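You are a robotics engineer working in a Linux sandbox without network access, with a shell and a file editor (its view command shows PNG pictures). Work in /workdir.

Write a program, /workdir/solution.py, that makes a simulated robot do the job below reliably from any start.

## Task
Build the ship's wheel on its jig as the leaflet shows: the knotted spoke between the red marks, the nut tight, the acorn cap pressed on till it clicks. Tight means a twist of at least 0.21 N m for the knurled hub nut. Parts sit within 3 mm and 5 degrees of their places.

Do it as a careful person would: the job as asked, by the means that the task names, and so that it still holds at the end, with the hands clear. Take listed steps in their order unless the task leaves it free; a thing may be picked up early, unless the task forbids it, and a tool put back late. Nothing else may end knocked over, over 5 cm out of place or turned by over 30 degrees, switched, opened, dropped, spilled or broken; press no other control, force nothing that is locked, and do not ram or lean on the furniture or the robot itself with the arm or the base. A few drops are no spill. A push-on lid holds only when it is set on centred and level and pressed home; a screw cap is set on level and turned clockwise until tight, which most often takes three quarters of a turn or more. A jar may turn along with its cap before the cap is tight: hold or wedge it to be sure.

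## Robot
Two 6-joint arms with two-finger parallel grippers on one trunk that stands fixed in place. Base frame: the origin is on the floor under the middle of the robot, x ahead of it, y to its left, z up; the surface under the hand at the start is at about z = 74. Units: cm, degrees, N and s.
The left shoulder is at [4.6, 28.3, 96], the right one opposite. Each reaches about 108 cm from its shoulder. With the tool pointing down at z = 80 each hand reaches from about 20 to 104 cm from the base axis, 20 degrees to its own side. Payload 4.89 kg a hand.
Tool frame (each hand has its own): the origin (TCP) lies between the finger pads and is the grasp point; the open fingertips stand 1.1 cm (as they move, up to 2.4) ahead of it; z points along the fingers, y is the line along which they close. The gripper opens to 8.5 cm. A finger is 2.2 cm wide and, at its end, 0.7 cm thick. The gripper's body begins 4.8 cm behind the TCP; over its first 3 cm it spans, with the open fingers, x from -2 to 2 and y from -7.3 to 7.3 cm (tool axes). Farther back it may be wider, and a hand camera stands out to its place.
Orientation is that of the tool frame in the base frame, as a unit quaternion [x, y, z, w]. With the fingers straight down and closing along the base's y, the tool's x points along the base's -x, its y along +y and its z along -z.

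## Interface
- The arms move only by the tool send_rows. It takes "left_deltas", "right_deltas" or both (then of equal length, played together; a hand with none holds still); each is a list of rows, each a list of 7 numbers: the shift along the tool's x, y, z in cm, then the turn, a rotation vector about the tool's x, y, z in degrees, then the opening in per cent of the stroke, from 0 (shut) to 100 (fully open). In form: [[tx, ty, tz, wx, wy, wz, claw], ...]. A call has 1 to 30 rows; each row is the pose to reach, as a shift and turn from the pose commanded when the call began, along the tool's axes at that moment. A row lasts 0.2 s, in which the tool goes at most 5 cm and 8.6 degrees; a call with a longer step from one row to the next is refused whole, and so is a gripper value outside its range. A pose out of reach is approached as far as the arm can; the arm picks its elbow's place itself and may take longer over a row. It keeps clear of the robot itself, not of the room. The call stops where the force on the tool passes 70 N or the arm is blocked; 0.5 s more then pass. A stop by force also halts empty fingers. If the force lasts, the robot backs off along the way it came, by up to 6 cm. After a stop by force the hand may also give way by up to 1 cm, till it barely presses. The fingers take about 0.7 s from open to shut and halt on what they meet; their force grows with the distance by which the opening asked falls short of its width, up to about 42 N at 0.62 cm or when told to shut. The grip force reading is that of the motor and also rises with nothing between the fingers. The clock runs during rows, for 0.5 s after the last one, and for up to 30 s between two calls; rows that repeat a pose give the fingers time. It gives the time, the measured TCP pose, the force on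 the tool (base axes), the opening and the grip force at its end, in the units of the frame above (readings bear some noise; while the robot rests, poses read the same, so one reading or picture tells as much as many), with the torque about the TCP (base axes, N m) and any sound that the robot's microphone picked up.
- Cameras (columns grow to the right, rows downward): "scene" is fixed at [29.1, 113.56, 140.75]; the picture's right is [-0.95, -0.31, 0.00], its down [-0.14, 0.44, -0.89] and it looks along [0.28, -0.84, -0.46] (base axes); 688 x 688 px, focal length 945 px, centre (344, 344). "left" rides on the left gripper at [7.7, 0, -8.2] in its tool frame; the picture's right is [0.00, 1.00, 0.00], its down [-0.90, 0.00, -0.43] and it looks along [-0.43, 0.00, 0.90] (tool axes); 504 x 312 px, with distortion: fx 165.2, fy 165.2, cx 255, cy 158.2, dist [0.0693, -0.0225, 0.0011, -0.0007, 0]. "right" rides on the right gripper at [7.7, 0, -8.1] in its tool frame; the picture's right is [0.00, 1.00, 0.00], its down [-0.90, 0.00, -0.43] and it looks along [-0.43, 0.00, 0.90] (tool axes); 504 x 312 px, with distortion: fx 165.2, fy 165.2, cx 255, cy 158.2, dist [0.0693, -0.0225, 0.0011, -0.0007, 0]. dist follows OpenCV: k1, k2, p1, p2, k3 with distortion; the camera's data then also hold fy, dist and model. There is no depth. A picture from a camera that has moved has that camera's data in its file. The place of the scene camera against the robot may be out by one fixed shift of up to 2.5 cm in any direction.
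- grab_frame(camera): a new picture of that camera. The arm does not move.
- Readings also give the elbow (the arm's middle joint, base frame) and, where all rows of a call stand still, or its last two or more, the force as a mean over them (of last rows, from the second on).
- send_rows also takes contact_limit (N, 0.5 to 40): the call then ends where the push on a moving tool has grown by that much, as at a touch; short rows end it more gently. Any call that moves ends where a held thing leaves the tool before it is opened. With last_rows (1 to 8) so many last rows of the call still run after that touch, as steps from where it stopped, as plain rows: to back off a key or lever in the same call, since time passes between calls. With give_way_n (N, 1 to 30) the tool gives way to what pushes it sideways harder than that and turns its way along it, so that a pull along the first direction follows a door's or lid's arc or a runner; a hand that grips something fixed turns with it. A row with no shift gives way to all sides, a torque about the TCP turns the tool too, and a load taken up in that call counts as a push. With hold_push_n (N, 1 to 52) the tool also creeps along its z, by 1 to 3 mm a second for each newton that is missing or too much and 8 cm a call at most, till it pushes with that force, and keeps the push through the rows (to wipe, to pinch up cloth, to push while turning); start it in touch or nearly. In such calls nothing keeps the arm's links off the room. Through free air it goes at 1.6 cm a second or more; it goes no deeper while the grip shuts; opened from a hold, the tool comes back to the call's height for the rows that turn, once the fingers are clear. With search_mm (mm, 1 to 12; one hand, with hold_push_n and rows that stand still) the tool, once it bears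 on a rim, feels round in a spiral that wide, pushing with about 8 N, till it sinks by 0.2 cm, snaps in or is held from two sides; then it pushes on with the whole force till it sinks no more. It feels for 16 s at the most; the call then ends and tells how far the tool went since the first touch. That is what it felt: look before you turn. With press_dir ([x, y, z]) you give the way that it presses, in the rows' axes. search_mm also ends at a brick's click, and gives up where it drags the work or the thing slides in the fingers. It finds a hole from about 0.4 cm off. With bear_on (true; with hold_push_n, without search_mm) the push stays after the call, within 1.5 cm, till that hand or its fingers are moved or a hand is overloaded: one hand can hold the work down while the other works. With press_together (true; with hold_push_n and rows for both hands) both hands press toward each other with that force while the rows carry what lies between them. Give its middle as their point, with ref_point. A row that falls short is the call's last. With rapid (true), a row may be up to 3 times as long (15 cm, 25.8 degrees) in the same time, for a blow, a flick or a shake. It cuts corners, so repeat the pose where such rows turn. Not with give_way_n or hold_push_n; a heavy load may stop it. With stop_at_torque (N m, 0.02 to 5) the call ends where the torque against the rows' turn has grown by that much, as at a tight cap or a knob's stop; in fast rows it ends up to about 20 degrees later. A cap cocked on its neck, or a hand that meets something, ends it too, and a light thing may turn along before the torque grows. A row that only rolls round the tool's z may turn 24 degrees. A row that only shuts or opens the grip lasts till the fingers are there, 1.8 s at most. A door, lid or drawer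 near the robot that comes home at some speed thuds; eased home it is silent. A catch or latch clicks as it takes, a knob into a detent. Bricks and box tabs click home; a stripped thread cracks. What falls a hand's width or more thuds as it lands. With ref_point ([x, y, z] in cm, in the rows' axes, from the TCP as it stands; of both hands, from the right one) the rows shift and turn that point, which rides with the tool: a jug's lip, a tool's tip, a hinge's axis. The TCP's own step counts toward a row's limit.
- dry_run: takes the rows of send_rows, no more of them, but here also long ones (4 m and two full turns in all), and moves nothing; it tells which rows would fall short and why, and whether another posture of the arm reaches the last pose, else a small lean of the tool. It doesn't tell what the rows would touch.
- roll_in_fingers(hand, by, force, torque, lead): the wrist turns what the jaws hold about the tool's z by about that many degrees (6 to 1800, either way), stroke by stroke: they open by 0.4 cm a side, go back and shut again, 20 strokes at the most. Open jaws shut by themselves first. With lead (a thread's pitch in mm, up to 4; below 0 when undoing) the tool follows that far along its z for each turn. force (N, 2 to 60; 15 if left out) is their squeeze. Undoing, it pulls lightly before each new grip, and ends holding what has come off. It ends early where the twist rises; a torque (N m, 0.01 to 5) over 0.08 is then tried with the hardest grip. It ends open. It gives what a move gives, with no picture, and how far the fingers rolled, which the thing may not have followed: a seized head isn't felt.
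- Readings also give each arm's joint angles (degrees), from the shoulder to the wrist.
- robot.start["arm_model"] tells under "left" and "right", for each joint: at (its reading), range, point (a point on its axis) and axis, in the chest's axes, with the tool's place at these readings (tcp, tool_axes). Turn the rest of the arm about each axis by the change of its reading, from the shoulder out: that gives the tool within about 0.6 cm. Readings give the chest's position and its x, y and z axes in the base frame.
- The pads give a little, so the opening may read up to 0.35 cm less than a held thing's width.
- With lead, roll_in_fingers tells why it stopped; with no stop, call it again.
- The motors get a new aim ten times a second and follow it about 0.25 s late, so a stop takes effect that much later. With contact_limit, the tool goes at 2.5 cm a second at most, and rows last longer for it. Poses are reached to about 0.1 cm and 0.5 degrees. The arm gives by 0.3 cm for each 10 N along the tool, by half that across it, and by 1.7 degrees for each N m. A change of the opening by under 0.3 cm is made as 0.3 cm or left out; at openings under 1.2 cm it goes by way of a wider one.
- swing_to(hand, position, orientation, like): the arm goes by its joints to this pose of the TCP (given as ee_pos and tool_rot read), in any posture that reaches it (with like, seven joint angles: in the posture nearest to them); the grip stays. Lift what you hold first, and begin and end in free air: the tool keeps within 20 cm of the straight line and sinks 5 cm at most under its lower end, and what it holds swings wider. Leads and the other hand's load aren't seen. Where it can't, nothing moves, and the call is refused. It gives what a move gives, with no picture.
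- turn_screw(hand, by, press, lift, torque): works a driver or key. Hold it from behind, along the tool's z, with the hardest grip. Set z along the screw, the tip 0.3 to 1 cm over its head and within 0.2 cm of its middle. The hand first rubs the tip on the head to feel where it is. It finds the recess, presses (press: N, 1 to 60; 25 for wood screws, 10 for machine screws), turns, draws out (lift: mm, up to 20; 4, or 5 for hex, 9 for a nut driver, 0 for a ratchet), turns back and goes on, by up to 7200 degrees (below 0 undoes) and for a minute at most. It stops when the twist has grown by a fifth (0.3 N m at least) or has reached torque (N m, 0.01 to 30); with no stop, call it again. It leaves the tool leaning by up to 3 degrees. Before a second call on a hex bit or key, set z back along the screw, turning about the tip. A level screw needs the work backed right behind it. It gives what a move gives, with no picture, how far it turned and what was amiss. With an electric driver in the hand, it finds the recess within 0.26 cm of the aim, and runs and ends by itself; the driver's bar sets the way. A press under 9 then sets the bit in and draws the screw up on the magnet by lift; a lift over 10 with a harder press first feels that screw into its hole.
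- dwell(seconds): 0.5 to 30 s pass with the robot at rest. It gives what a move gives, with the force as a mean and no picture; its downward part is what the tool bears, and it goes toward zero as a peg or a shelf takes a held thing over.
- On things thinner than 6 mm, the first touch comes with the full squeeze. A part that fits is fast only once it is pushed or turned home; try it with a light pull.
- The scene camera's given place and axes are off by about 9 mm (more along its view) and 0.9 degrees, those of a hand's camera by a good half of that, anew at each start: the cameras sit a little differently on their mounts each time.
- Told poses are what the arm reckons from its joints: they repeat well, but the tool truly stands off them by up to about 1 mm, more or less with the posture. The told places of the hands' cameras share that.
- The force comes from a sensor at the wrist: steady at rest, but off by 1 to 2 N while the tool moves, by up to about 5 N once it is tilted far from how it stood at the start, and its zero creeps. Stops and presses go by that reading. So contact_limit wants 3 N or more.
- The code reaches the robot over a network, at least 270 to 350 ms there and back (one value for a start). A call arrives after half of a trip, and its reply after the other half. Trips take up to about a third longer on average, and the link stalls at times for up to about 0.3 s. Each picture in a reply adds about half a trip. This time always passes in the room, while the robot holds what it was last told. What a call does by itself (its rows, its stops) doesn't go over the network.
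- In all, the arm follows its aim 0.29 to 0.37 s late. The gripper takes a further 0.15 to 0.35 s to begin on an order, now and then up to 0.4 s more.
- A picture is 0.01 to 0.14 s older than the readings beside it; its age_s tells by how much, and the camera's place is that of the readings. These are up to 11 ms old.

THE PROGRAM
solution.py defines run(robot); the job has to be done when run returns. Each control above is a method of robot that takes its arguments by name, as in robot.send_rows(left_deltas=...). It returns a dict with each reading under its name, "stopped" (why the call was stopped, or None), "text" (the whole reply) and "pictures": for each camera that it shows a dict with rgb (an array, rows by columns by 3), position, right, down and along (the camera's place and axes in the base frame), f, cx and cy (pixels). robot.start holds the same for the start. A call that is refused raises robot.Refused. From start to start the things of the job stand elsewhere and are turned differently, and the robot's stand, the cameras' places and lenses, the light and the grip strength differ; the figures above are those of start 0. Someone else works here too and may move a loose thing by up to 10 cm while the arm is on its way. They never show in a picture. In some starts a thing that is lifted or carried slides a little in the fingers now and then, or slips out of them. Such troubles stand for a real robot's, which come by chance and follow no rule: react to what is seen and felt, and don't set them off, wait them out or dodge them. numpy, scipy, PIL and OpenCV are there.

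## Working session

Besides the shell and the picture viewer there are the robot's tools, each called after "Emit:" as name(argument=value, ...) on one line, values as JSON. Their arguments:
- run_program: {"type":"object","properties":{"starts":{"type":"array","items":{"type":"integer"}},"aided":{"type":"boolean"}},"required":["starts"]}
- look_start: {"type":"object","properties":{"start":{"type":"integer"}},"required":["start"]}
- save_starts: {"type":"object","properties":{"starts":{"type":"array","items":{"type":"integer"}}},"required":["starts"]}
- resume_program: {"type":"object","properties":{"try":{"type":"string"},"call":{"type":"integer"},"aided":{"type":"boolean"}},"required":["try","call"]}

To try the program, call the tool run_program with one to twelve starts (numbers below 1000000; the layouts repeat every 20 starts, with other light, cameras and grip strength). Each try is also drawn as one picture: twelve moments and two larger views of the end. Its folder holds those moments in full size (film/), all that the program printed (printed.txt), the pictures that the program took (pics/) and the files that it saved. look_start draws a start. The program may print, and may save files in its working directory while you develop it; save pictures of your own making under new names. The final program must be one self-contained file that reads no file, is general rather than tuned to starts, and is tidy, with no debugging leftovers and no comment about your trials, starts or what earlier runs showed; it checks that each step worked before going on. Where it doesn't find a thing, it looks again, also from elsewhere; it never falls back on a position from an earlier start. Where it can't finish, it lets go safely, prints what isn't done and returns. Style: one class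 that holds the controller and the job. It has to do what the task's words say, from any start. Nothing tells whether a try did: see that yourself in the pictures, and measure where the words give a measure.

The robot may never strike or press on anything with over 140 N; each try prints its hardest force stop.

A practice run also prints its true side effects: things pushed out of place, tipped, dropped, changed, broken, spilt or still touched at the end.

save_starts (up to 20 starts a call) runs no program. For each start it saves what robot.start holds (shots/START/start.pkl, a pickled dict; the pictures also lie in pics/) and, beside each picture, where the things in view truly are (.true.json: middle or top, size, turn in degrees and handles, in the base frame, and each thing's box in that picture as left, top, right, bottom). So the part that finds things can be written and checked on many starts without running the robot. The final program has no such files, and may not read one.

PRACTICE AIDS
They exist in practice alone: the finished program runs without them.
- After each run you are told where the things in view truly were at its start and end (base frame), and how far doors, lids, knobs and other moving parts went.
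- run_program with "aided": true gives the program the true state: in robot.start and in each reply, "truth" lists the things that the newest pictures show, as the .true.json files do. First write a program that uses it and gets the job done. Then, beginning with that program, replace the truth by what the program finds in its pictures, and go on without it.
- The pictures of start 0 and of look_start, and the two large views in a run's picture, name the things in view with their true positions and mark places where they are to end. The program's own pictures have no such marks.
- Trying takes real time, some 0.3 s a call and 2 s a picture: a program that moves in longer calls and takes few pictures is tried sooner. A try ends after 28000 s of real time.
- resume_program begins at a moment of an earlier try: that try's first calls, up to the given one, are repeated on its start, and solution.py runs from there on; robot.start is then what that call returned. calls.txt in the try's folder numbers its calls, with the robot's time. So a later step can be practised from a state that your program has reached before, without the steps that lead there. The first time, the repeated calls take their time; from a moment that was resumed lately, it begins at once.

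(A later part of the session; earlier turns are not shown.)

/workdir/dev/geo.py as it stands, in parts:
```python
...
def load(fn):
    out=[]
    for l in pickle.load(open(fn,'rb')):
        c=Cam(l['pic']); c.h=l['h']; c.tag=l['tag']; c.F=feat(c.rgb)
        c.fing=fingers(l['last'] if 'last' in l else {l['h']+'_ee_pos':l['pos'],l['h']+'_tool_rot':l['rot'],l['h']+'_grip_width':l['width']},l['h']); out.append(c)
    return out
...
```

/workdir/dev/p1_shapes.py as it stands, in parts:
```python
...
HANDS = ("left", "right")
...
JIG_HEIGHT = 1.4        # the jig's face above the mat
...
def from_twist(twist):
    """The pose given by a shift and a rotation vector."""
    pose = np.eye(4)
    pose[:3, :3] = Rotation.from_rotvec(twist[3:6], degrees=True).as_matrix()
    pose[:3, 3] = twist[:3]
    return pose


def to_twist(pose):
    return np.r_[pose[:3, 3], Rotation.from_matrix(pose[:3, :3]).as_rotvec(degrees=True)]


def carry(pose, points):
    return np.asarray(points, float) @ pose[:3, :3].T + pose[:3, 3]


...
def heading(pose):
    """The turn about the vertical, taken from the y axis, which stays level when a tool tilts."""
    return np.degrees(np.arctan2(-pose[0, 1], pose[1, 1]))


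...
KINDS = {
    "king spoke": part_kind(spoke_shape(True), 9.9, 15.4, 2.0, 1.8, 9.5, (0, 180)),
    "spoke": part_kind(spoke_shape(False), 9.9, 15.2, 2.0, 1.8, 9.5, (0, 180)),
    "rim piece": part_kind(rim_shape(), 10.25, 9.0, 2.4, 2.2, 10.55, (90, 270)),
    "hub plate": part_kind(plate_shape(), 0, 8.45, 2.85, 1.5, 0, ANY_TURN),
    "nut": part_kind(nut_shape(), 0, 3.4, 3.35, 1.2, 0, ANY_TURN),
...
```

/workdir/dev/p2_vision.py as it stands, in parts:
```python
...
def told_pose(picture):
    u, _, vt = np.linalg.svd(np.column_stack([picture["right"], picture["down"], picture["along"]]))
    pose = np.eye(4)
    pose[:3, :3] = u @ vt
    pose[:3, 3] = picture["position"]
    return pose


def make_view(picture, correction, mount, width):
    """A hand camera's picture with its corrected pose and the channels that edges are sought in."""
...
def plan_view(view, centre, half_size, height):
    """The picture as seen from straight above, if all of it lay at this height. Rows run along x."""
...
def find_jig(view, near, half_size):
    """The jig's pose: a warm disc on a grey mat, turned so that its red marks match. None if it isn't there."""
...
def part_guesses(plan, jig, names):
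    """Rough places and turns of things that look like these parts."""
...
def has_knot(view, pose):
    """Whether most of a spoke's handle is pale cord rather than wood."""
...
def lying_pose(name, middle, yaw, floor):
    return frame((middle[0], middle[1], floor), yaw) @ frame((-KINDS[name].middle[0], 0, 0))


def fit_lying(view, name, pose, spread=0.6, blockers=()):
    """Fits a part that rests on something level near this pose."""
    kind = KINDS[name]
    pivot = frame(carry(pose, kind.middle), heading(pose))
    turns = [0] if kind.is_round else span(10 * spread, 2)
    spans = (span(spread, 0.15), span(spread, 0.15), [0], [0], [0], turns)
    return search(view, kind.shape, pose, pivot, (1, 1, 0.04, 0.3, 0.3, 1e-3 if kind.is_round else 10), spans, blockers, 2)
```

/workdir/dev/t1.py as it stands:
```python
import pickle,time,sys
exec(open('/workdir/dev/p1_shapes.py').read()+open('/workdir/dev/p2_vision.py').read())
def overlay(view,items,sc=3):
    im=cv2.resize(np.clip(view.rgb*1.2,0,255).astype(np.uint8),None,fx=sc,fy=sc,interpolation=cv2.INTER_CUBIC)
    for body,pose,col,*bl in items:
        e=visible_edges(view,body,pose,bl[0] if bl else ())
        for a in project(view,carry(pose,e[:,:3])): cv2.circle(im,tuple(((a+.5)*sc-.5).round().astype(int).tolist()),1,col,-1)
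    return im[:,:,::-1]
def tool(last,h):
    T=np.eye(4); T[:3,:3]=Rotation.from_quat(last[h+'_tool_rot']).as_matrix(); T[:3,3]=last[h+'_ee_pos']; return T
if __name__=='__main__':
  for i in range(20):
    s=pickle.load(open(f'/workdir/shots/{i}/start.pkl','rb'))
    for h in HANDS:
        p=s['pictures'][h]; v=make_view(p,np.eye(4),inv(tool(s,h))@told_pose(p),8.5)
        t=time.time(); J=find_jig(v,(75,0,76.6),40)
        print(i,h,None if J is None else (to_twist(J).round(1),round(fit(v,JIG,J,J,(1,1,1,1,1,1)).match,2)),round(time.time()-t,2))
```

View /workdir/tmp/m.png

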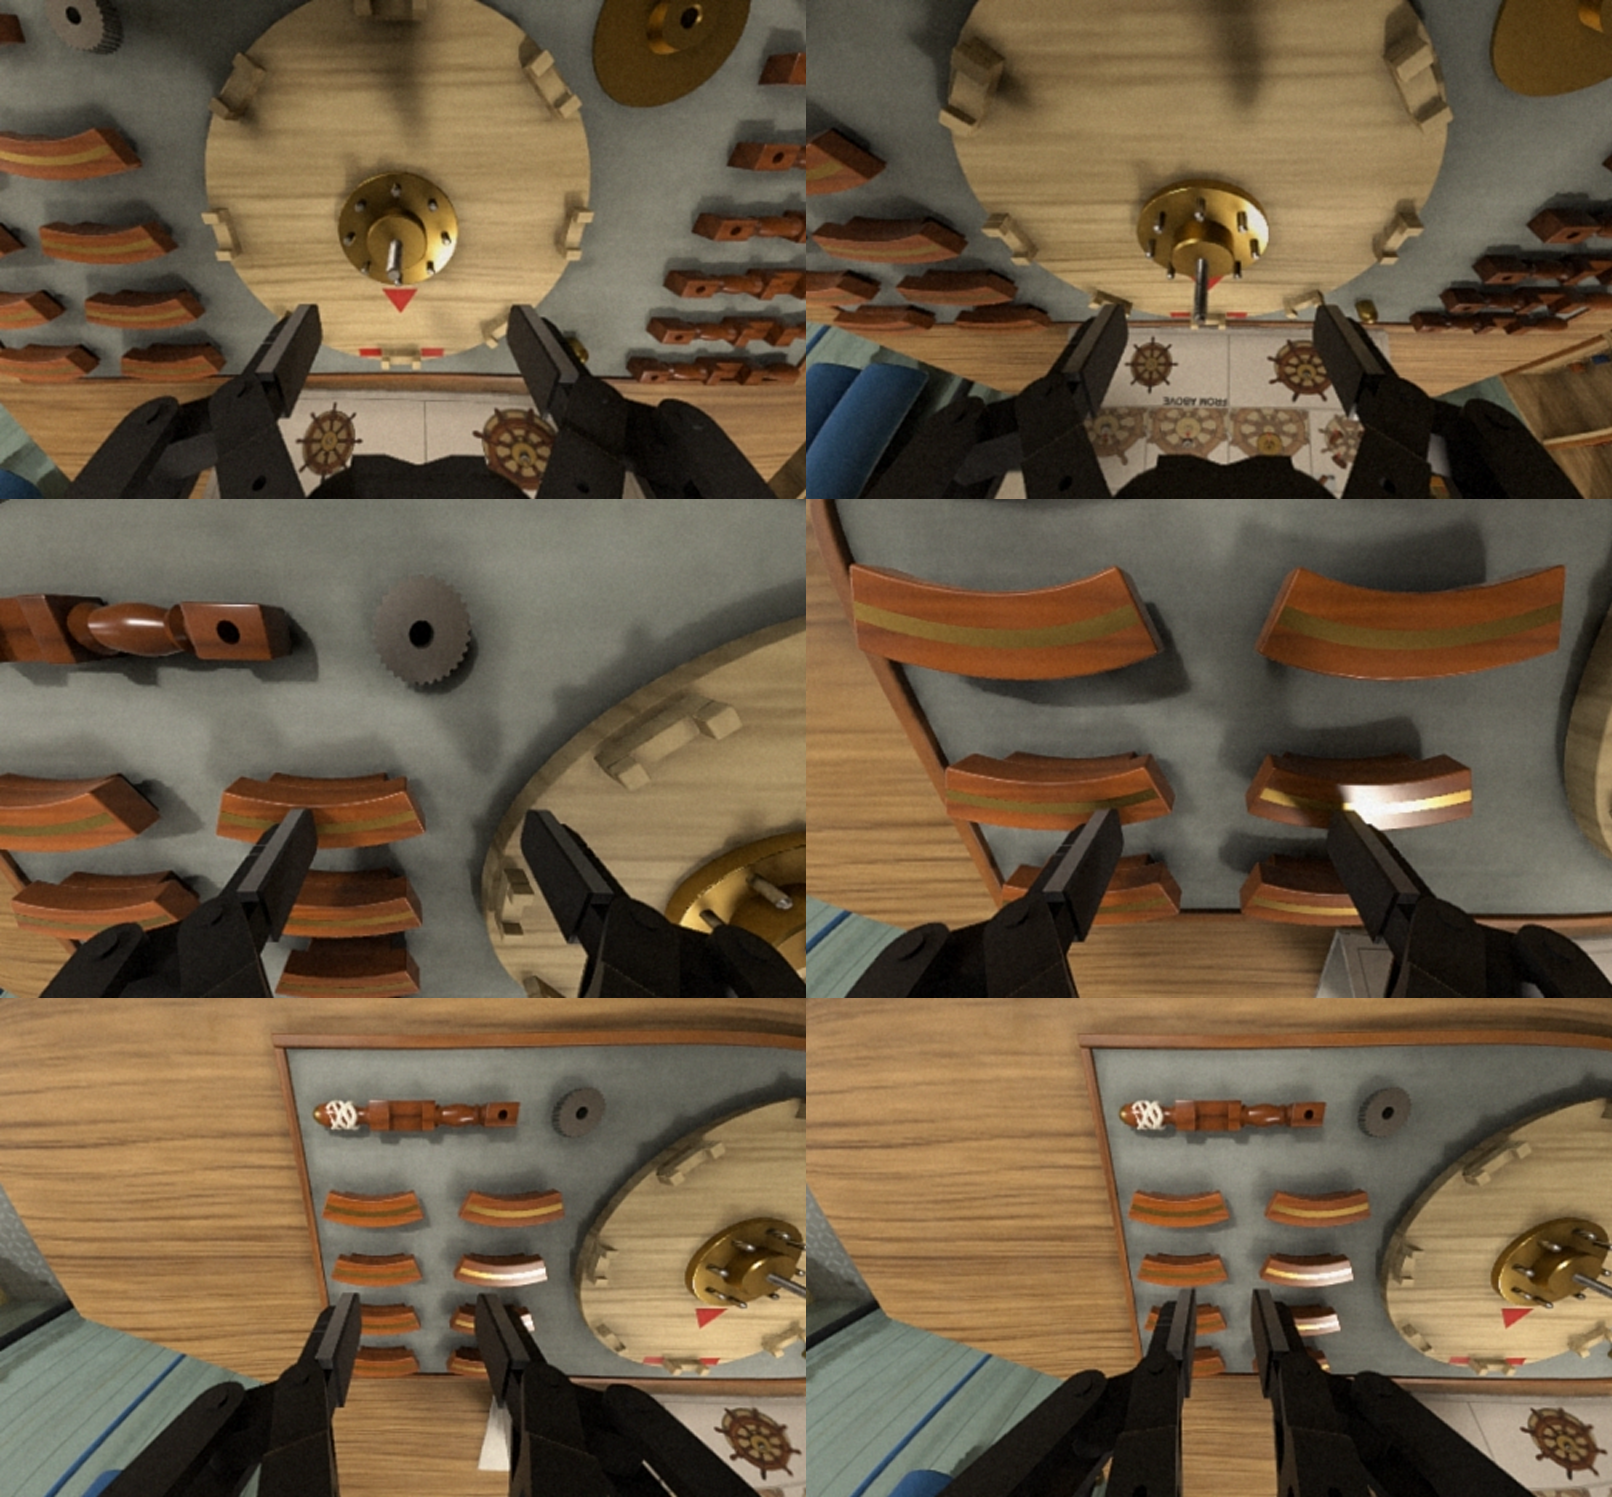

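View /workdir/tmp/m2.png

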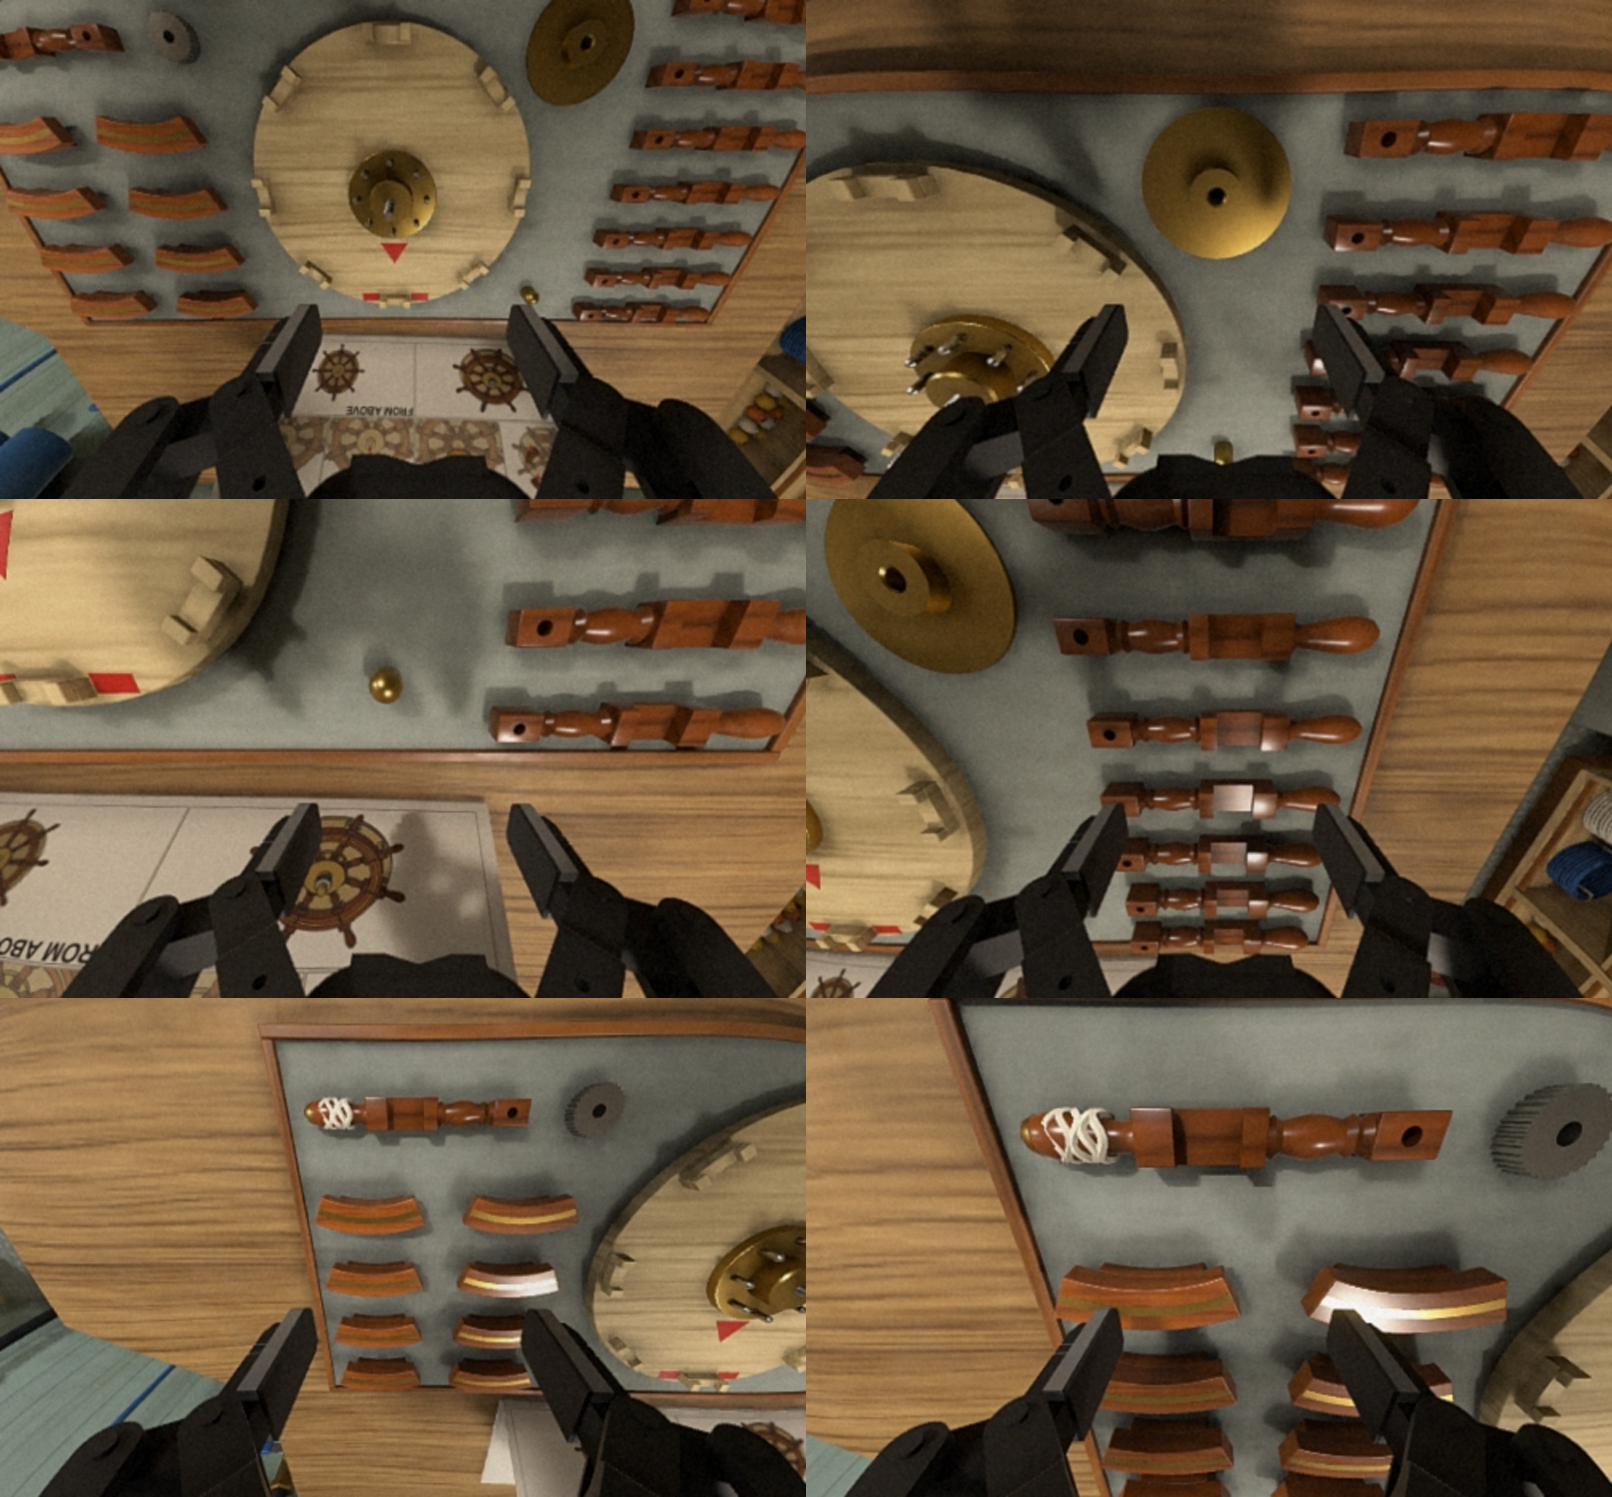

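```bash
cd /workdir; cat > dev/t2.py <<'EOF'
exec(open('/workdir/dev/t1.py').read().split("if __name__")[0])
s=pickle.load(open('/workdir/shots/0/start.pkl','rb'))
mount={h:inv(tool(s,h))@told_pose(s['pictures'][h]) for h in HANDS}
corr={'left':from_twist(np.array([-0.22,-0.106,-0.47,-0.29,-0.37,-0.05])),'right':from_twist(np.array([-0.378,-0.12,0.72,-0.2,-0.29,-0.11]))}
L2=pickle.load(open('/workdir/runs/002_start0/log.pkl','rb')); L3=pickle.load(open('/workdir/runs/003_start0/log.pkl','rb'))
def V(e,w=8.5): return make_view(e['pic'],corr[e['h']],mount[e['h']],w)
v=V(L3[4]); J=find_jig(v,(75,0,76.6),40); 
if __name__=='__main__':
  print(to_twist(J), mount)
  ims=[]
  for e in [L2[6],L2[13],L2[14],L2[15],L2[21],L3[45]]:
    v=V(e); t=time.time()
    plan=plan_view(v,J[:3,3],(20,42),J[2,3]-JIG_HEIGHT+1.3)
    g=part_guesses(plan,J,KINDS); t1=time.time()
    items=[]
    for name,p,yaw in g:
        opts=[fit_lying(v,name,lying_pose(name,p,y,J[2,3]-JIG_HEIGHT)) for y in ((yaw,yaw+180) if name=='spoke' else (yaw,))]
        b=max(opts,key=lambda r:r.match)
        print(name,p.round(1),yaw,[ (round(o.match,2),o.count) for o in opts],carry(b.pose,KINDS[name].middle).round(2),round(heading(b.pose),1), has_knot(v,b.pose) if name=='spoke' else '')
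        items.append((KINDS[name].shape,b.pose,(0,255,0) if b.match>.5 else (255,0,255)))
    print('---',t1-t,time.time()-t1)
    ims.append(overlay(v,items,2))
  cv2.imwrite('/workdir/tmp/m.png',np.vstack([np.hstack(ims[i:i+2]) for i in range(0,6,2)]))
EOF
python3 dev/t2.py
```

```text
[ 7.05327510e+01  4.95191274e+00  7.65812894e+01  4.58479618e-03
  1.00208266e-02 -5.61687833e-02] {'left': array([[-1.29293371e-03, -9.02669439e-01, -4.30332677e-01,
         7.65000000e+00],
       [ 9.99998982e-01, -9.07669784e-04, -1.10055928e-03,
        -9.00000000e-02],
       [ 6.02841260e-04, -4.30333662e-01,  9.02669694e-01,
        -8.14000000e+00],
       [ 0.00000000e+00,  0.00000000e+00,  0.00000000e+00,
         1.00000000e+00]]), 'right': array([[-5.03742462e-04, -9.03086526e-01, -4.29458349e-01,
         7.72363670e+00],
       [ 9.99999804e-01, -2.95115777e-04, -5.52387169e-04,
        -6.80142119e-02],
       [ 3.72113475e-04, -4.29458543e-01,  9.03086497e-01,
        -8.14528761e+00],
       [ 0.00000000e+00,  0.00000000e+00,  0.00000000e+00,
         1.00000000e+00]])}
hub plate [58.3 20.2 76.5] 0 [(0.6, 119)] [58.61 20.64 75.92] 0.0 
hub plate [70.5  5.  76.5] 0 [(0.33, 146)] [70.58  5.14 75.93] -0.0 
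spoke [60.9 34.4 76.5] 90 [(0.82, 133), (0.5, 94)] [60.84 34.84 76.08] 90.0 False
spoke [65.7 34.8 76.5] 90 [(0.9, 142), (0.55, 112)] [65.72 35.25 76.08] 89.9 False
spoke [75.3 34.4 76.5] 90 [(0.85, 143), (0.34, 140)] [75.51 34.85 76.08] 89.8 False
spoke [70.5 34.4 76.5] 90 [(0.75, 143), (0.31, 141)] [70.63 35.05 76.08] 89.8 False
spoke [80.1 34.8 76.5] 90 [(0.88, 142), (0.39, 139)] [80.4  35.24 76.08] 89.9 False
spoke [65.7 37.2 76.5] 90 [(0.52, 138), (0.67, 99)] [65.71 37.02 76.08] -89.8 False
spoke [70.5 36.8 76.5] 90 [(0.39, 142), (0.46, 135)] [70.66 36.84 76.08] -91.3 False
spoke [60.7 32.2 76.5] 90 [(0.29, 141), (0.35, 123)] [60.55 32.   76.08] -90.1 True
spoke [75.3 36.8 76.5] 90 [(0.38, 142), (0.49, 140)] [75.54 36.21 76.08] -90.7 False
spoke [65.7 32.4 76.5] 90 [(0.36, 147), (0.36, 143)] [65.71 32.87 76.08] 89.9 False
spoke [ 58.3 -22.6  76.5] 90 [(0.29, 90), (0.25, 126)] [ 58.08 -22.79  76.08] 94.9 False
spoke [75.3 32.  76.5] 90 [(0.27, 143), (0.31, 142)] [75.31 31.81 76.08] -89.4 True
spoke [70.5 32.  76.5] 90 [(0.25, 143), (0.28, 142)] [70.43 32.01 76.08] -91.0 False
spoke [80.3 37.  76.5] 90 [(0.47, 142), (0.53, 139)] [80.39 36.67 76.08] -90.8 False
nut [ 58.1 -12.2  76.5] 0 [(0.68, 83)] [ 58.1  -12.45  75.78] -0.0 
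nut [81.9 20.8 76.5] 0 [(0.28, 52)] [83.16 20.4  75.78] -0.0 
nut [56.7 27.  76.5] 0 [(0.17, 63)] [57.28 26.46 75.78] -0.0 
cap [73.9  3.4 76.5] 0 [(0.41, 37)] [74.3   3.83 76.26] -0.0 
cap [69.7  1.4 76.5] 0 [(0.37, 38)] [69.69  1.28 76.26] 0.0 
cap [67.3  6.2 76.5] 0 [(0.37, 37)] [66.78  5.57 76.26] -0.0 
rim piece [ 65.3 -16.8  76.5] 0 [(0.89, 104)] [ 65.25 -16.5   76.28] 0.3 
rim piece [ 65.3 -28.4  76.5] 0 [(0.89, 71)] [ 65.23 -28.46  76.28] -0.3 
rim piece [ 71.5 -16.8  76.5] 0 [(0.94, 109)] [ 71.43 -16.52  76.28] -0.1 
rim piece [60.7 36.6 76.5] 0 [(0.3, 73)] [60.85 36.74 76.28] 0.6 
rim piece [80.3 35.4 76.5] 180 [(0.33, 108)] [79.74 35.02 76.28] 178.6 
rim piece [75.5 35.  76.5] 180 [(0.36, 108)] [75.24 33.95 76.28] -177.6 
rim piece [ 71.5 -28.   76.5] 6 [(0.91, 106)] [ 71.42 -28.46  76.28] 0.4 
rim piece [80.1 31.6 76.5] 180 [(0.37, 108)] [79.48 30.99 76.28] 177.6 
rim piece [65.9 37.4 76.5] 180 [(0.28, 97)] [65.75 37.24 76.28] -179.8 
rim piece [ 77.7 -16.8  76.5] 0 [(0.9, 106)] [ 77.63 -16.53  76.28] 0.3 
rim piece [70.7 35.2 76.5] 180 [(0.32, 104)] [70.45 35.07 76.28] 179.7 
rim piece [ 83.7 -16.6  76.5] 180 [(0.49, 107)] [ 84.41 -16.71  76.28] 173.9 
rim piece [75.3 37.2 76.5] 0 [(0.34, 116)] [75.82 37.14 76.28] -3.7 
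rim piece [75.3 31.2 76.5] 180 [(0.38, 108)] [74.74 30.67 76.28] 179.6 
--- 1.9865403175354004 1.3461871147155762
hub plate [59.1 20.8 76.5] 0 [(0.58, 142)] [58.53 20.73 75.88] -0.0 
spoke [60.5 34.8 76.5] 90 [(0.79, 141), (0.3, 108)] [60.7  34.87 76.07] 89.9 False
spoke [55.9 34.8 76.5] 90 [(0.89, 127), (0.53, 90)] [55.82 35.07 76.06] 90.0 False
spoke [65.3 34.8 76.5] 90 [(0.79, 107), (0.26, 134)] [65.59 35.24 76.08] 90.0 False
spoke [60.5 37.2 76.5] 90 [(0.29, 136), (0.39, 97)] [60.71 36.67 76.08] -91.0 False
spoke [60.7 32.6 76.5] 90 [(0.19, 143), (0.23, 142)] [60.66 32.85 76.08] -93.6 False
spoke [55.9 32.4 76.5] 90 [(0.25, 140), (0.36, 129)] [56.05 31.63 76.08] -90.3 True
spoke [65.3 37.2 76.5] 90 [(0.28, 132), (0.48, 131)] [65.58 36.58 76.08] -90.5 False
spoke [65.3 39.6 76.5] 90 [(0.26, 137), (0.28, 92)] [65.91 40.44 76.08] -97.7 False
spoke [65.1 32.6 76.5] 84 [(0.21, 135), (0.21, 130)] [65.34 32.73 76.09] 82.0 False
spoke [60.5 30.4 76.5] 90 [(0.21, 144), (0.25, 142)] [60.86 30.   76.08] -89.1 True
spoke [65.9 41.8 76.5] 84 [(0.3, 130), (0.27, 89)] [66.46 41.28 76.08] 84.2 True
spoke [55.9 30.  76.5] 90 [(0.25, 146), (0.34, 140)] [56.05 30.75 76.08] -90.1 True
spoke [60.7 28.2 76.5] 90 [(0.21, 144), (0.24, 144)] [60.66 28.02 76.08] -88.6 True
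spoke [61.5 39.2 76.5] 78 [(0.26, 120), (0.28, 91)] [61.23 38.79 76.08] -103.0 False
nut [58.3 12.4 76.5] 0 [(0.15, 82)] [59.17 11.58 75.78] 0.0 
nut [ 76.1 -11.   76.5] 0 [(0.3, 62)] [ 76.78 -11.38  75.79] 0.0 
nut [64.1 27.2 76.5] 0 [(0.22, 66)] [64.43 27.52 75.78] 0.0 
cap [68.3  1.8 76.5] 0 [(0.53, 32)] [68.48  1.63 76.26] 0.0 
cap [67.7  7.  76.5] 0 [(0.25, 28)] [68.02  6.19 76.26] -0.0 
cap [67.3  3.4 76.5] 0 [(0.34, 35)] [67.44  3.26 76.26] 0.0 
rim piece [65.5 35.  76.5] 180 [(0.26, 103)] [66.01 35.18 76.28] 173.6 
rim piece [60.7 35.2 76.5] 180 [(0.24, 108)] [60.75 34.83 76.28] -179.8 
rim piece [60.5 37.6 76.5] 0 [(0.26, 92)] [61.11 37.61 76.28] -3.0 
rim piece [65.3 37.2 76.5] 0 [(0.21, 111)] [65.34 37.27 76.28] -2.9 
rim piece [60.5 31.4 76.5] 180 [(0.26, 107)] [60.02 31.09 76.28] -180.0 
rim piece [55.7 36.8 76.5] 12 [(0.26, 66)] [55.39 36.83 76.28] 14.9 
rim piece [56.1 34.6 76.5] 180 [(0.22, 98)] [55.5  33.96 76.28] 172.0 
rim piece [64.9 32.8 76.5] 0 [(0.3, 90)] [65.44 32.91 76.28] -7.2 
rim piece [65.1 39.4 76.5] 0 [(0.24, 111)] [65.29 38.66 76.28] 3.7 
rim piece [60.7 39.8 76.5] 0 [(0.2, 80)] [60.86 39.45 76.28] 1.5 
rim piece [56.1 31.6 76.5] 180 [(0.21, 102)] [55.46 31.37 76.28] -176.8 
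rim piece [64.5 41.6 76.5] 24 [(0.33, 85)] [64.49 40.94 76.28] 23.6 
rim piece [60.7 29.2 76.5] 180 [(0.21, 107)] [60.08 28.74 76.28] -175.7 
--- 1.835367202758789 1.2902276515960693
spoke [80.3 35.4 76.5] 90 [(0.87, 119), (0.44, 88)] [80.38 35.33 76.07] 89.9 False
spoke [80.5 37.6 76.5] 90 [(0.35, 110), (0.57, 78)] [80.38 37.13 76.08] -90.2 False
spoke [80.3 33.  76.5] 90 [(0.22, 126), (0.25, 131)] [80.32 33.31 76.08] -94.1 False
spoke [85.1 35.2 76.5] 90 [(0.74, 144), (0.24, 142)] [85.25 35.12 76.08] 90.0 False
spoke [85.1 37.6 76.5] 90 [(0.26, 138), (0.37, 109)] [85.26 36.94 76.08] -91.0 False
spoke [84.9 39.8 76.5] 90 [(0.25, 133), (0.31, 88)] [85.53 40.39 76.09] -95.1 False
spoke [84.9 33.  76.5] 90 [(0.22, 144), (0.21, 142)] [85.5  33.73 76.07] 91.1 False
spoke [80.5 30.8 76.5] 90 [(0.16, 142), (0.29, 126)] [80.14 31.03 76.09] -90.2 True
spoke [84.9 30.6 76.5] 90 [(0.19, 141), (0.23, 144)] [85.57 30.86 76.07] -87.1 True
spoke [80.3 28.6 76.5] 90 [(0.19, 120), (0.25, 129)] [80.2  28.46 76.08] -89.7 True
nut [76.5 33.  76.5] 0 [(0.13, 60)] [76.58 33.03 75.78] 0.0 
nut [80.3 29.  76.5] 0 [(0.16, 82)] [80.33 29.21 75.78] -0.0 
nut [76.5 18.  76.5] 0 [(0.11, 60)] [76.55 17.24 75.78] -0.0 
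cap [82.9 21.6 76.5] 0 [(0.74, 37)] [83.03 21.46 76.25] 0.0 
rim piece [80.1 37.  76.5] 0 [(0.21, 79)] [80.   37.28 76.28] 6.5 
rim piece [80.5 34.8 76.5] 180 [(0.21, 102)] [80.41 34.87 76.28] -175.8 
rim piece [80.3 32.  76.5] 180 [(0.23, 101)] [79.81 31.32 76.28] 176.7 
rim piece [80.7 39.2 76.5] 168 [(0.23, 69)] [80.08 38.61 76.28] 175.0 
rim piece [85.5 35.2 76.5] 180 [(0.21, 104)] [85.3  34.91 76.28] 176.2 
rim piece [84.9 37.4 76.5] 0 [(0.27, 106)] [85.57 37.46 76.28] -4.5 
rim piece [84.9 31.8 76.5] 180 [(0.27, 107)] [85.43 31.5  76.29] -174.0 
rim piece [85.5 39.6 76.5] 348 [(0.28, 91)] [85.66 39.65 76.28] -2.7 
--- 1.795943021774292 0.8802781105041504
hub plate [58.5 22.2 76.5] 0 [(0.13, 117)] [58.68 21.78 75.93] 0.0 
spoke [65.5 35.2 76.5] 90 [(0.84, 146), (0.34, 145)] [65.62 35.34 76.08] 89.8 False
spoke [60.7 34.8 76.5] 90 [(0.9, 143), (0.39, 142)] [60.72 34.93 76.08] 90.0 False
spoke [65.5 32.8 76.5] 90 [(0.25, 145), (0.3, 148)] [66.06 33.24 76.07] -87.6 True
spoke [60.7 32.4 76.5] 90 [(0.25, 142), (0.25, 147)] [60.95 32.85 76.08] -90.3 False
spoke [65.5 37.6 76.5] 90 [(0.29, 145), (0.33, 142)] [65.66 37.19 76.08] -91.5 False
spoke [60.7 37.2 76.5] 90 [(0.31, 142), (0.39, 143)] [60.71 36.78 76.09] -90.2 False
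spoke [70.1 37.4 76.5] 90 [(0.24, 138), (0.54, 110)] [70.5  36.47 76.08] -91.0 False
spoke [70.1 34.8 76.5] 96 [(0.9, 113), (0.31, 110)] [70.51 35.13 76.08] 89.9 False
spoke [60.7 41.  76.5] 90 [(0.23, 142), (0.22, 146)] [60.97 40.56 76.08] 93.8 True
spoke [65.3 39.8 76.5] 90 [(0.25, 143), (0.21, 144)] [65.98 39.1  76.09] 89.0 False
spoke [65.5 42.  76.5] 90 [(0.26, 139), (0.21, 144)] [65.59 41.46 76.08] 88.5 True
spoke [69.9 32.  76.5] 90 [(0.21, 137), (0.34, 126)] [70.57 31.6  76.09] -87.5 True
spoke [65.3 30.6 76.5] 90 [(0.17, 144), (0.28, 142)] [65.95 31.07 76.08] -92.8 True
spoke [60.7 30.  76.5] 90 [(0.18, 146), (0.23, 139)] [60.85 30.05 76.08] -87.0 True
nut [60.7 28.2 76.5] 0 [(0.17, 82)] [61.17 28.67 75.78] 0.0 
nut [68.9 35.8 76.5] 0 [(0.24, 83)] [69.67 36.19 75.78] -0.0 
nut [69.3 37.6 76.5] 0 [(0.31, 82)] [69.84 37.42 75.78] 0.0 
cap [72.7  8.4 76.5] 0 [(0.16, 29)] [73.1   8.68 76.26] 0.0 
cap [70.3 36.8 76.5] 0 [(0.39, 38)] [70.3  36.31 76.25] 0.0 
cap [59.3 24.8 76.5] 0 [(0.19, 38)] [58.96 24.1  76.26] 0.0 
rim piece [60.9 37.6 76.5] 180 [(0.22, 91)] [60.36 37.27 76.28] -175.0 
rim piece [65.3 38.  76.5] 0 [(0.22, 105)] [65.24 37.9  76.29] 2.3 
rim piece [65.7 35.6 76.5] 180 [(0.24, 96)] [65.44 35.41 76.28] -176.0 
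rim piece [65.5 32.  76.5] 0 [(0.26, 105)] [65.84 31.83 76.28] 2.8 
rim piece [60.9 34.8 76.5] 180 [(0.24, 98)] [61.24 34.84 76.28] -174.0 
rim piece [70.3 34.8 76.5] 180 [(0.3, 96)] [70.36 35.24 76.28] 175.6 
rim piece [70.3 37.4 76.5] 180 [(0.28, 78)] [71.03 37.9  76.28] 174.8 
rim piece [60.7 31.6 76.5] 180 [(0.17, 93)] [60.44 31.6  76.28] 176.8 
rim piece [70.1 32.4 76.5] 0 [(0.27, 107)] [70.36 33.03 76.28] -7.6 
rim piece [65.5 40.2 76.5] 0 [(0.26, 105)] [66.25 39.88 76.28] -5.2 
rim piece [69.7 40.  76.5] 12 [(0.32, 89)] [70.44 39.54 76.29] 10.2 
rim piece [60.7 40.2 76.5] 180 [(0.12, 102)] [60.57 40.1  76.28] -177.8 
--- 1.7613301277160645 1.318039894104004
hub plate [70.5  5.  76.5] 0 [(0.29, 119)] [70.8   5.95 75.93] 0.0 
spoke [ 57.9 -24.6  76.5] 90 [(0.39, 143), (0.87, 142)] [ 57.99 -25.01  76.09] -90.1 True
spoke [ 57.9 -27.   76.5] 90 [(0.47, 143), (0.42, 146)] [ 58.   -26.35  76.09] 89.7 False
spoke [ 58.1 -22.4  76.5] 90 [(0.36, 137), (0.25, 144)] [ 58.31 -22.87  76.08] 88.7 True
spoke [ 57.9 -20.2  76.5] 90 [(0.34, 136), (0.26, 149)] [ 58.3  -20.71  76.09] 89.3 True
spoke [ 76.9 -29.8  76.5] 90 [(0.28, 100), (0.25, 129)] [ 77.87 -29.07  76.08] 98.0 True
spoke [ 58.1 -29.2  76.5] 90 [(0.33, 144), (0.37, 144)] [ 58.   -28.47  76.08] -89.6 True
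spoke [ 71.7 -15.8  76.5] 66 [(0.2, 130), (0.16, 115)] [ 72.62 -15.53  76.08] 74.0 True
spoke [ 71.3 -32.4  76.5] 96 [(0.2, 138), (0.26, 143)] [ 72.06 -31.9   76.08] -89.6 False
spoke [ 76.7 -19.4  76.5] 90 [(0.29, 134), (0.22, 95)] [ 77.5  -19.57  76.08] 88.2 False
spoke [ 57.5 -31.4  76.5] 84 [(0.23, 139), (0.25, 132)] [ 57.77 -31.92  76.08] -98.1 True
spoke [ 76.9 -24.8  76.5] 90 [(0.23, 145), (0.24, 145)] [ 77.58 -25.46  76.08] -88.5 False
spoke [ 70.7 -24.8  76.5] 90 [(0.23, 144), (0.28, 144)] [ 71.51 -25.24  76.08] -95.8 False
spoke [ 58.1 -18.   76.5] 90 [(0.29, 132), (0.2, 139)] [ 58.22 -18.93  76.08] 94.1 True
nut [ 57.9 -12.4  76.5] 0 [(0.68, 85)] [ 58.   -12.48  75.78] -0.0 
nut [ 70.1 -13.2  76.5] 0 [(0.18, 84)] [ 70.21 -13.24  75.78] 0.0 
nut [ 59.3 -30.4  76.5] 0 [(0.31, 84)] [ 58.66 -30.28  75.78] -0.0 
cap [ 71.7 -13.   76.5] 0 [(0.46, 38)] [ 71.91 -12.87  76.26] 0.0 
cap [ 57.9 -30.8  76.5] 0 [(0.64, 37)] [ 58.01 -30.55  76.26] -0.0 
cap [67.1  4.6 76.5] 0 [(0.35, 37)] [67.88  5.03 76.26] -0.0 
rim piece [ 65.3 -28.6  76.5] 0 [(0.93, 105)] [ 65.15 -28.58  76.29] 0.1 
rim piece [ 65.3 -16.4  76.5] 0 [(0.94, 105)] [ 65.17 -16.6   76.28] -0.2 
rim piece [ 71.5 -16.4  76.5] 354 [(0.92, 106)] [ 71.37 -16.61  76.28] -0.1 
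rim piece [ 77.1 -17.   76.5] 192 [(0.54, 69)] [ 78.12 -16.84  76.28] 178.9 
rim piece [ 77.3 -28.4  76.5] 180 [(0.47, 96)] [ 78.1  -28.67  76.28] 179.4 
rim piece [ 71.7 -28.6  76.5] 0 [(0.86, 108)] [ 71.35 -28.61  76.29] -0.1 
rim piece [ 58.1 -24.6  76.5] 180 [(0.29, 99)] [ 58.1  -24.48  76.28] 179.7 
rim piece [ 58.1 -27.6  76.5] 180 [(0.29, 96)] [ 58.19 -27.64  76.28] -176.6 
rim piece [ 57.9 -21.6  76.5] 180 [(0.24, 98)] [ 57.83 -22.31  76.28] -177.4 
rim piece [ 77.5 -30.6  76.5] 192 [(0.37, 86)] [ 78.15 -30.54  76.28] -174.7 
rim piece [ 65.1 -30.8  76.5] 354 [(0.63, 105)] [ 65.06 -29.99  76.28] -7.8 
rim piece [ 65.1 -26.4  76.5] 6 [(0.61, 105)] [ 65.1  -27.52  76.28] 6.0 
rim piece [ 72.3 -14.2  76.5] 156 [(0.36, 88)] [ 72.32 -15.03  76.28] 164.2 
rim piece [ 65.1 -18.6  76.5] 354 [(0.56, 105)] [ 65.05 -18.17  76.28] -8.8 
--- 1.8110592365264893 1.2517523765563965
hub plate [70.5  5.4 76.5] 0 [(0.29, 139)] [70.98  5.74 75.93] -0.0 
spoke [ 58.1 -24.6  76.5] 90 [(0.42, 143), (0.86, 144)] [ 58.02 -25.03  76.09] -90.1 True
spoke [ 57.9 -26.8  76.5] 90 [(0.49, 145), (0.43, 145)] [ 58.03 -26.35  76.08] 89.7 False
spoke [ 57.9 -22.4  76.5] 90 [(0.36, 138), (0.28, 144)] [ 58.32 -22.88  76.08] 88.8 True
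spoke [ 58.1 -20.2  76.5] 90 [(0.37, 138), (0.28, 140)] [ 58.32 -20.75  76.08] 89.4 True
spoke [ 58.1 -29.   76.5] 90 [(0.32, 144), (0.36, 144)] [ 57.99 -29.14  76.08] -90.2 True
spoke [ 76.9 -30.4  76.5] 90 [(0.3, 96), (0.2, 133)] [ 77.48 -30.9   76.08] 82.6 False
spoke [ 76.9 -24.8  76.5] 90 [(0.21, 142), (0.26, 146)] [ 77.56 -25.27  76.08] -88.3 False
spoke [ 57.5 -31.2  76.5] 84 [(0.25, 143), (0.3, 134)] [ 58.1  -31.91  76.08] -91.1 True
spoke [ 71.3 -32.4  76.5] 96 [(0.18, 143), (0.26, 143)] [ 71.32 -31.92  76.08] -90.1 True
spoke [ 76.7 -20.   76.5] 90 [(0.27, 138), (0.24, 116)] [ 77.03 -19.56  76.08] 92.5 False
spoke [ 65.3 -31.2  76.5] 84 [(0.25, 146), (0.25, 145)] [ 65.26 -31.18  76.08] 77.7 False
spoke [ 76.9 -17.8  76.5] 102 [(0.24, 133), (0.28, 101)] [ 77.32 -17.81  76.08] -79.3 True
nut [ 57.9 -12.6  76.5] 0 [(0.66, 85)] [ 58.04 -12.52  75.78] -0.0 
nut [ 70.1 -13.2  76.5] 0 [(0.21, 85)] [ 70.21 -13.29  75.78] -0.0 
nut [ 59.3 -30.4  76.5] 0 [(0.36, 84)] [ 58.67 -31.09  75.78] -0.0 
cap [ 72.1 -13.2  76.5] 0 [(0.39, 38)] [ 72.03 -12.88  76.26] 0.0 
cap [73.7  8.6 76.5] 0 [(0.39, 37)] [72.98  8.81 76.26] -0.0 
cap [67.1  5.2 76.5] 0 [(0.27, 37)] [67.83  4.9  76.26] -0.0 
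rim piece [ 65.3 -28.6  76.5] 0 [(0.94, 105)] [ 65.17 -28.59  76.28] 0.0 
rim piece [ 65.3 -16.4  76.5] 0 [(0.88, 105)] [ 65.19 -16.64  76.28] -0.3 
rim piece [ 71.7 -28.6  76.5] 0 [(0.88, 108)] [ 71.37 -28.63  76.28] -0.4 
rim piece [ 77.3 -28.4  76.5] 180 [(0.46, 96)] [ 78.1  -28.63  76.28] 178.9 
rim piece [ 71.5 -16.4  76.5] 174 [(0.41, 106)] [ 71.98 -16.69  76.28] 177.0 
rim piece [ 77.3 -16.8  76.5] 180 [(0.47, 78)] [ 78.14 -16.42  76.28] 177.1 
rim piece [ 58.1 -24.6  76.5] 180 [(0.3, 100)] [ 58.12 -24.59  76.28] 179.7 
rim piece [ 58.1 -27.6  76.5] 180 [(0.25, 99)] [ 58.25 -27.16  76.28] 178.2 
rim piece [ 58.1 -21.8  76.5] 180 [(0.21, 98)] [ 57.78 -22.24  76.28] -173.8 
rim piece [ 65.1 -30.8  76.5] 354 [(0.59, 105)] [ 65.06 -30.08  76.28] -8.3 
rim piece [ 65.1 -26.4  76.5] 6 [(0.57, 105)] [ 65.04 -26.96  76.28] 9.1 
rim piece [ 65.1 -18.6  76.5] 354 [(0.46, 105)] [ 65.   -18.55  76.28] -11.1 
rim piece [ 77.5 -30.6  76.5] 192 [(0.37, 96)] [ 78.16 -30.    76.28] -172.8 
rim piece [ 77.9 -26.2  76.5] 156 [(0.35, 96)] [ 78.32 -27.14  76.28] 167.9 
--- 1.829071283340454 1.2459709644317627
```

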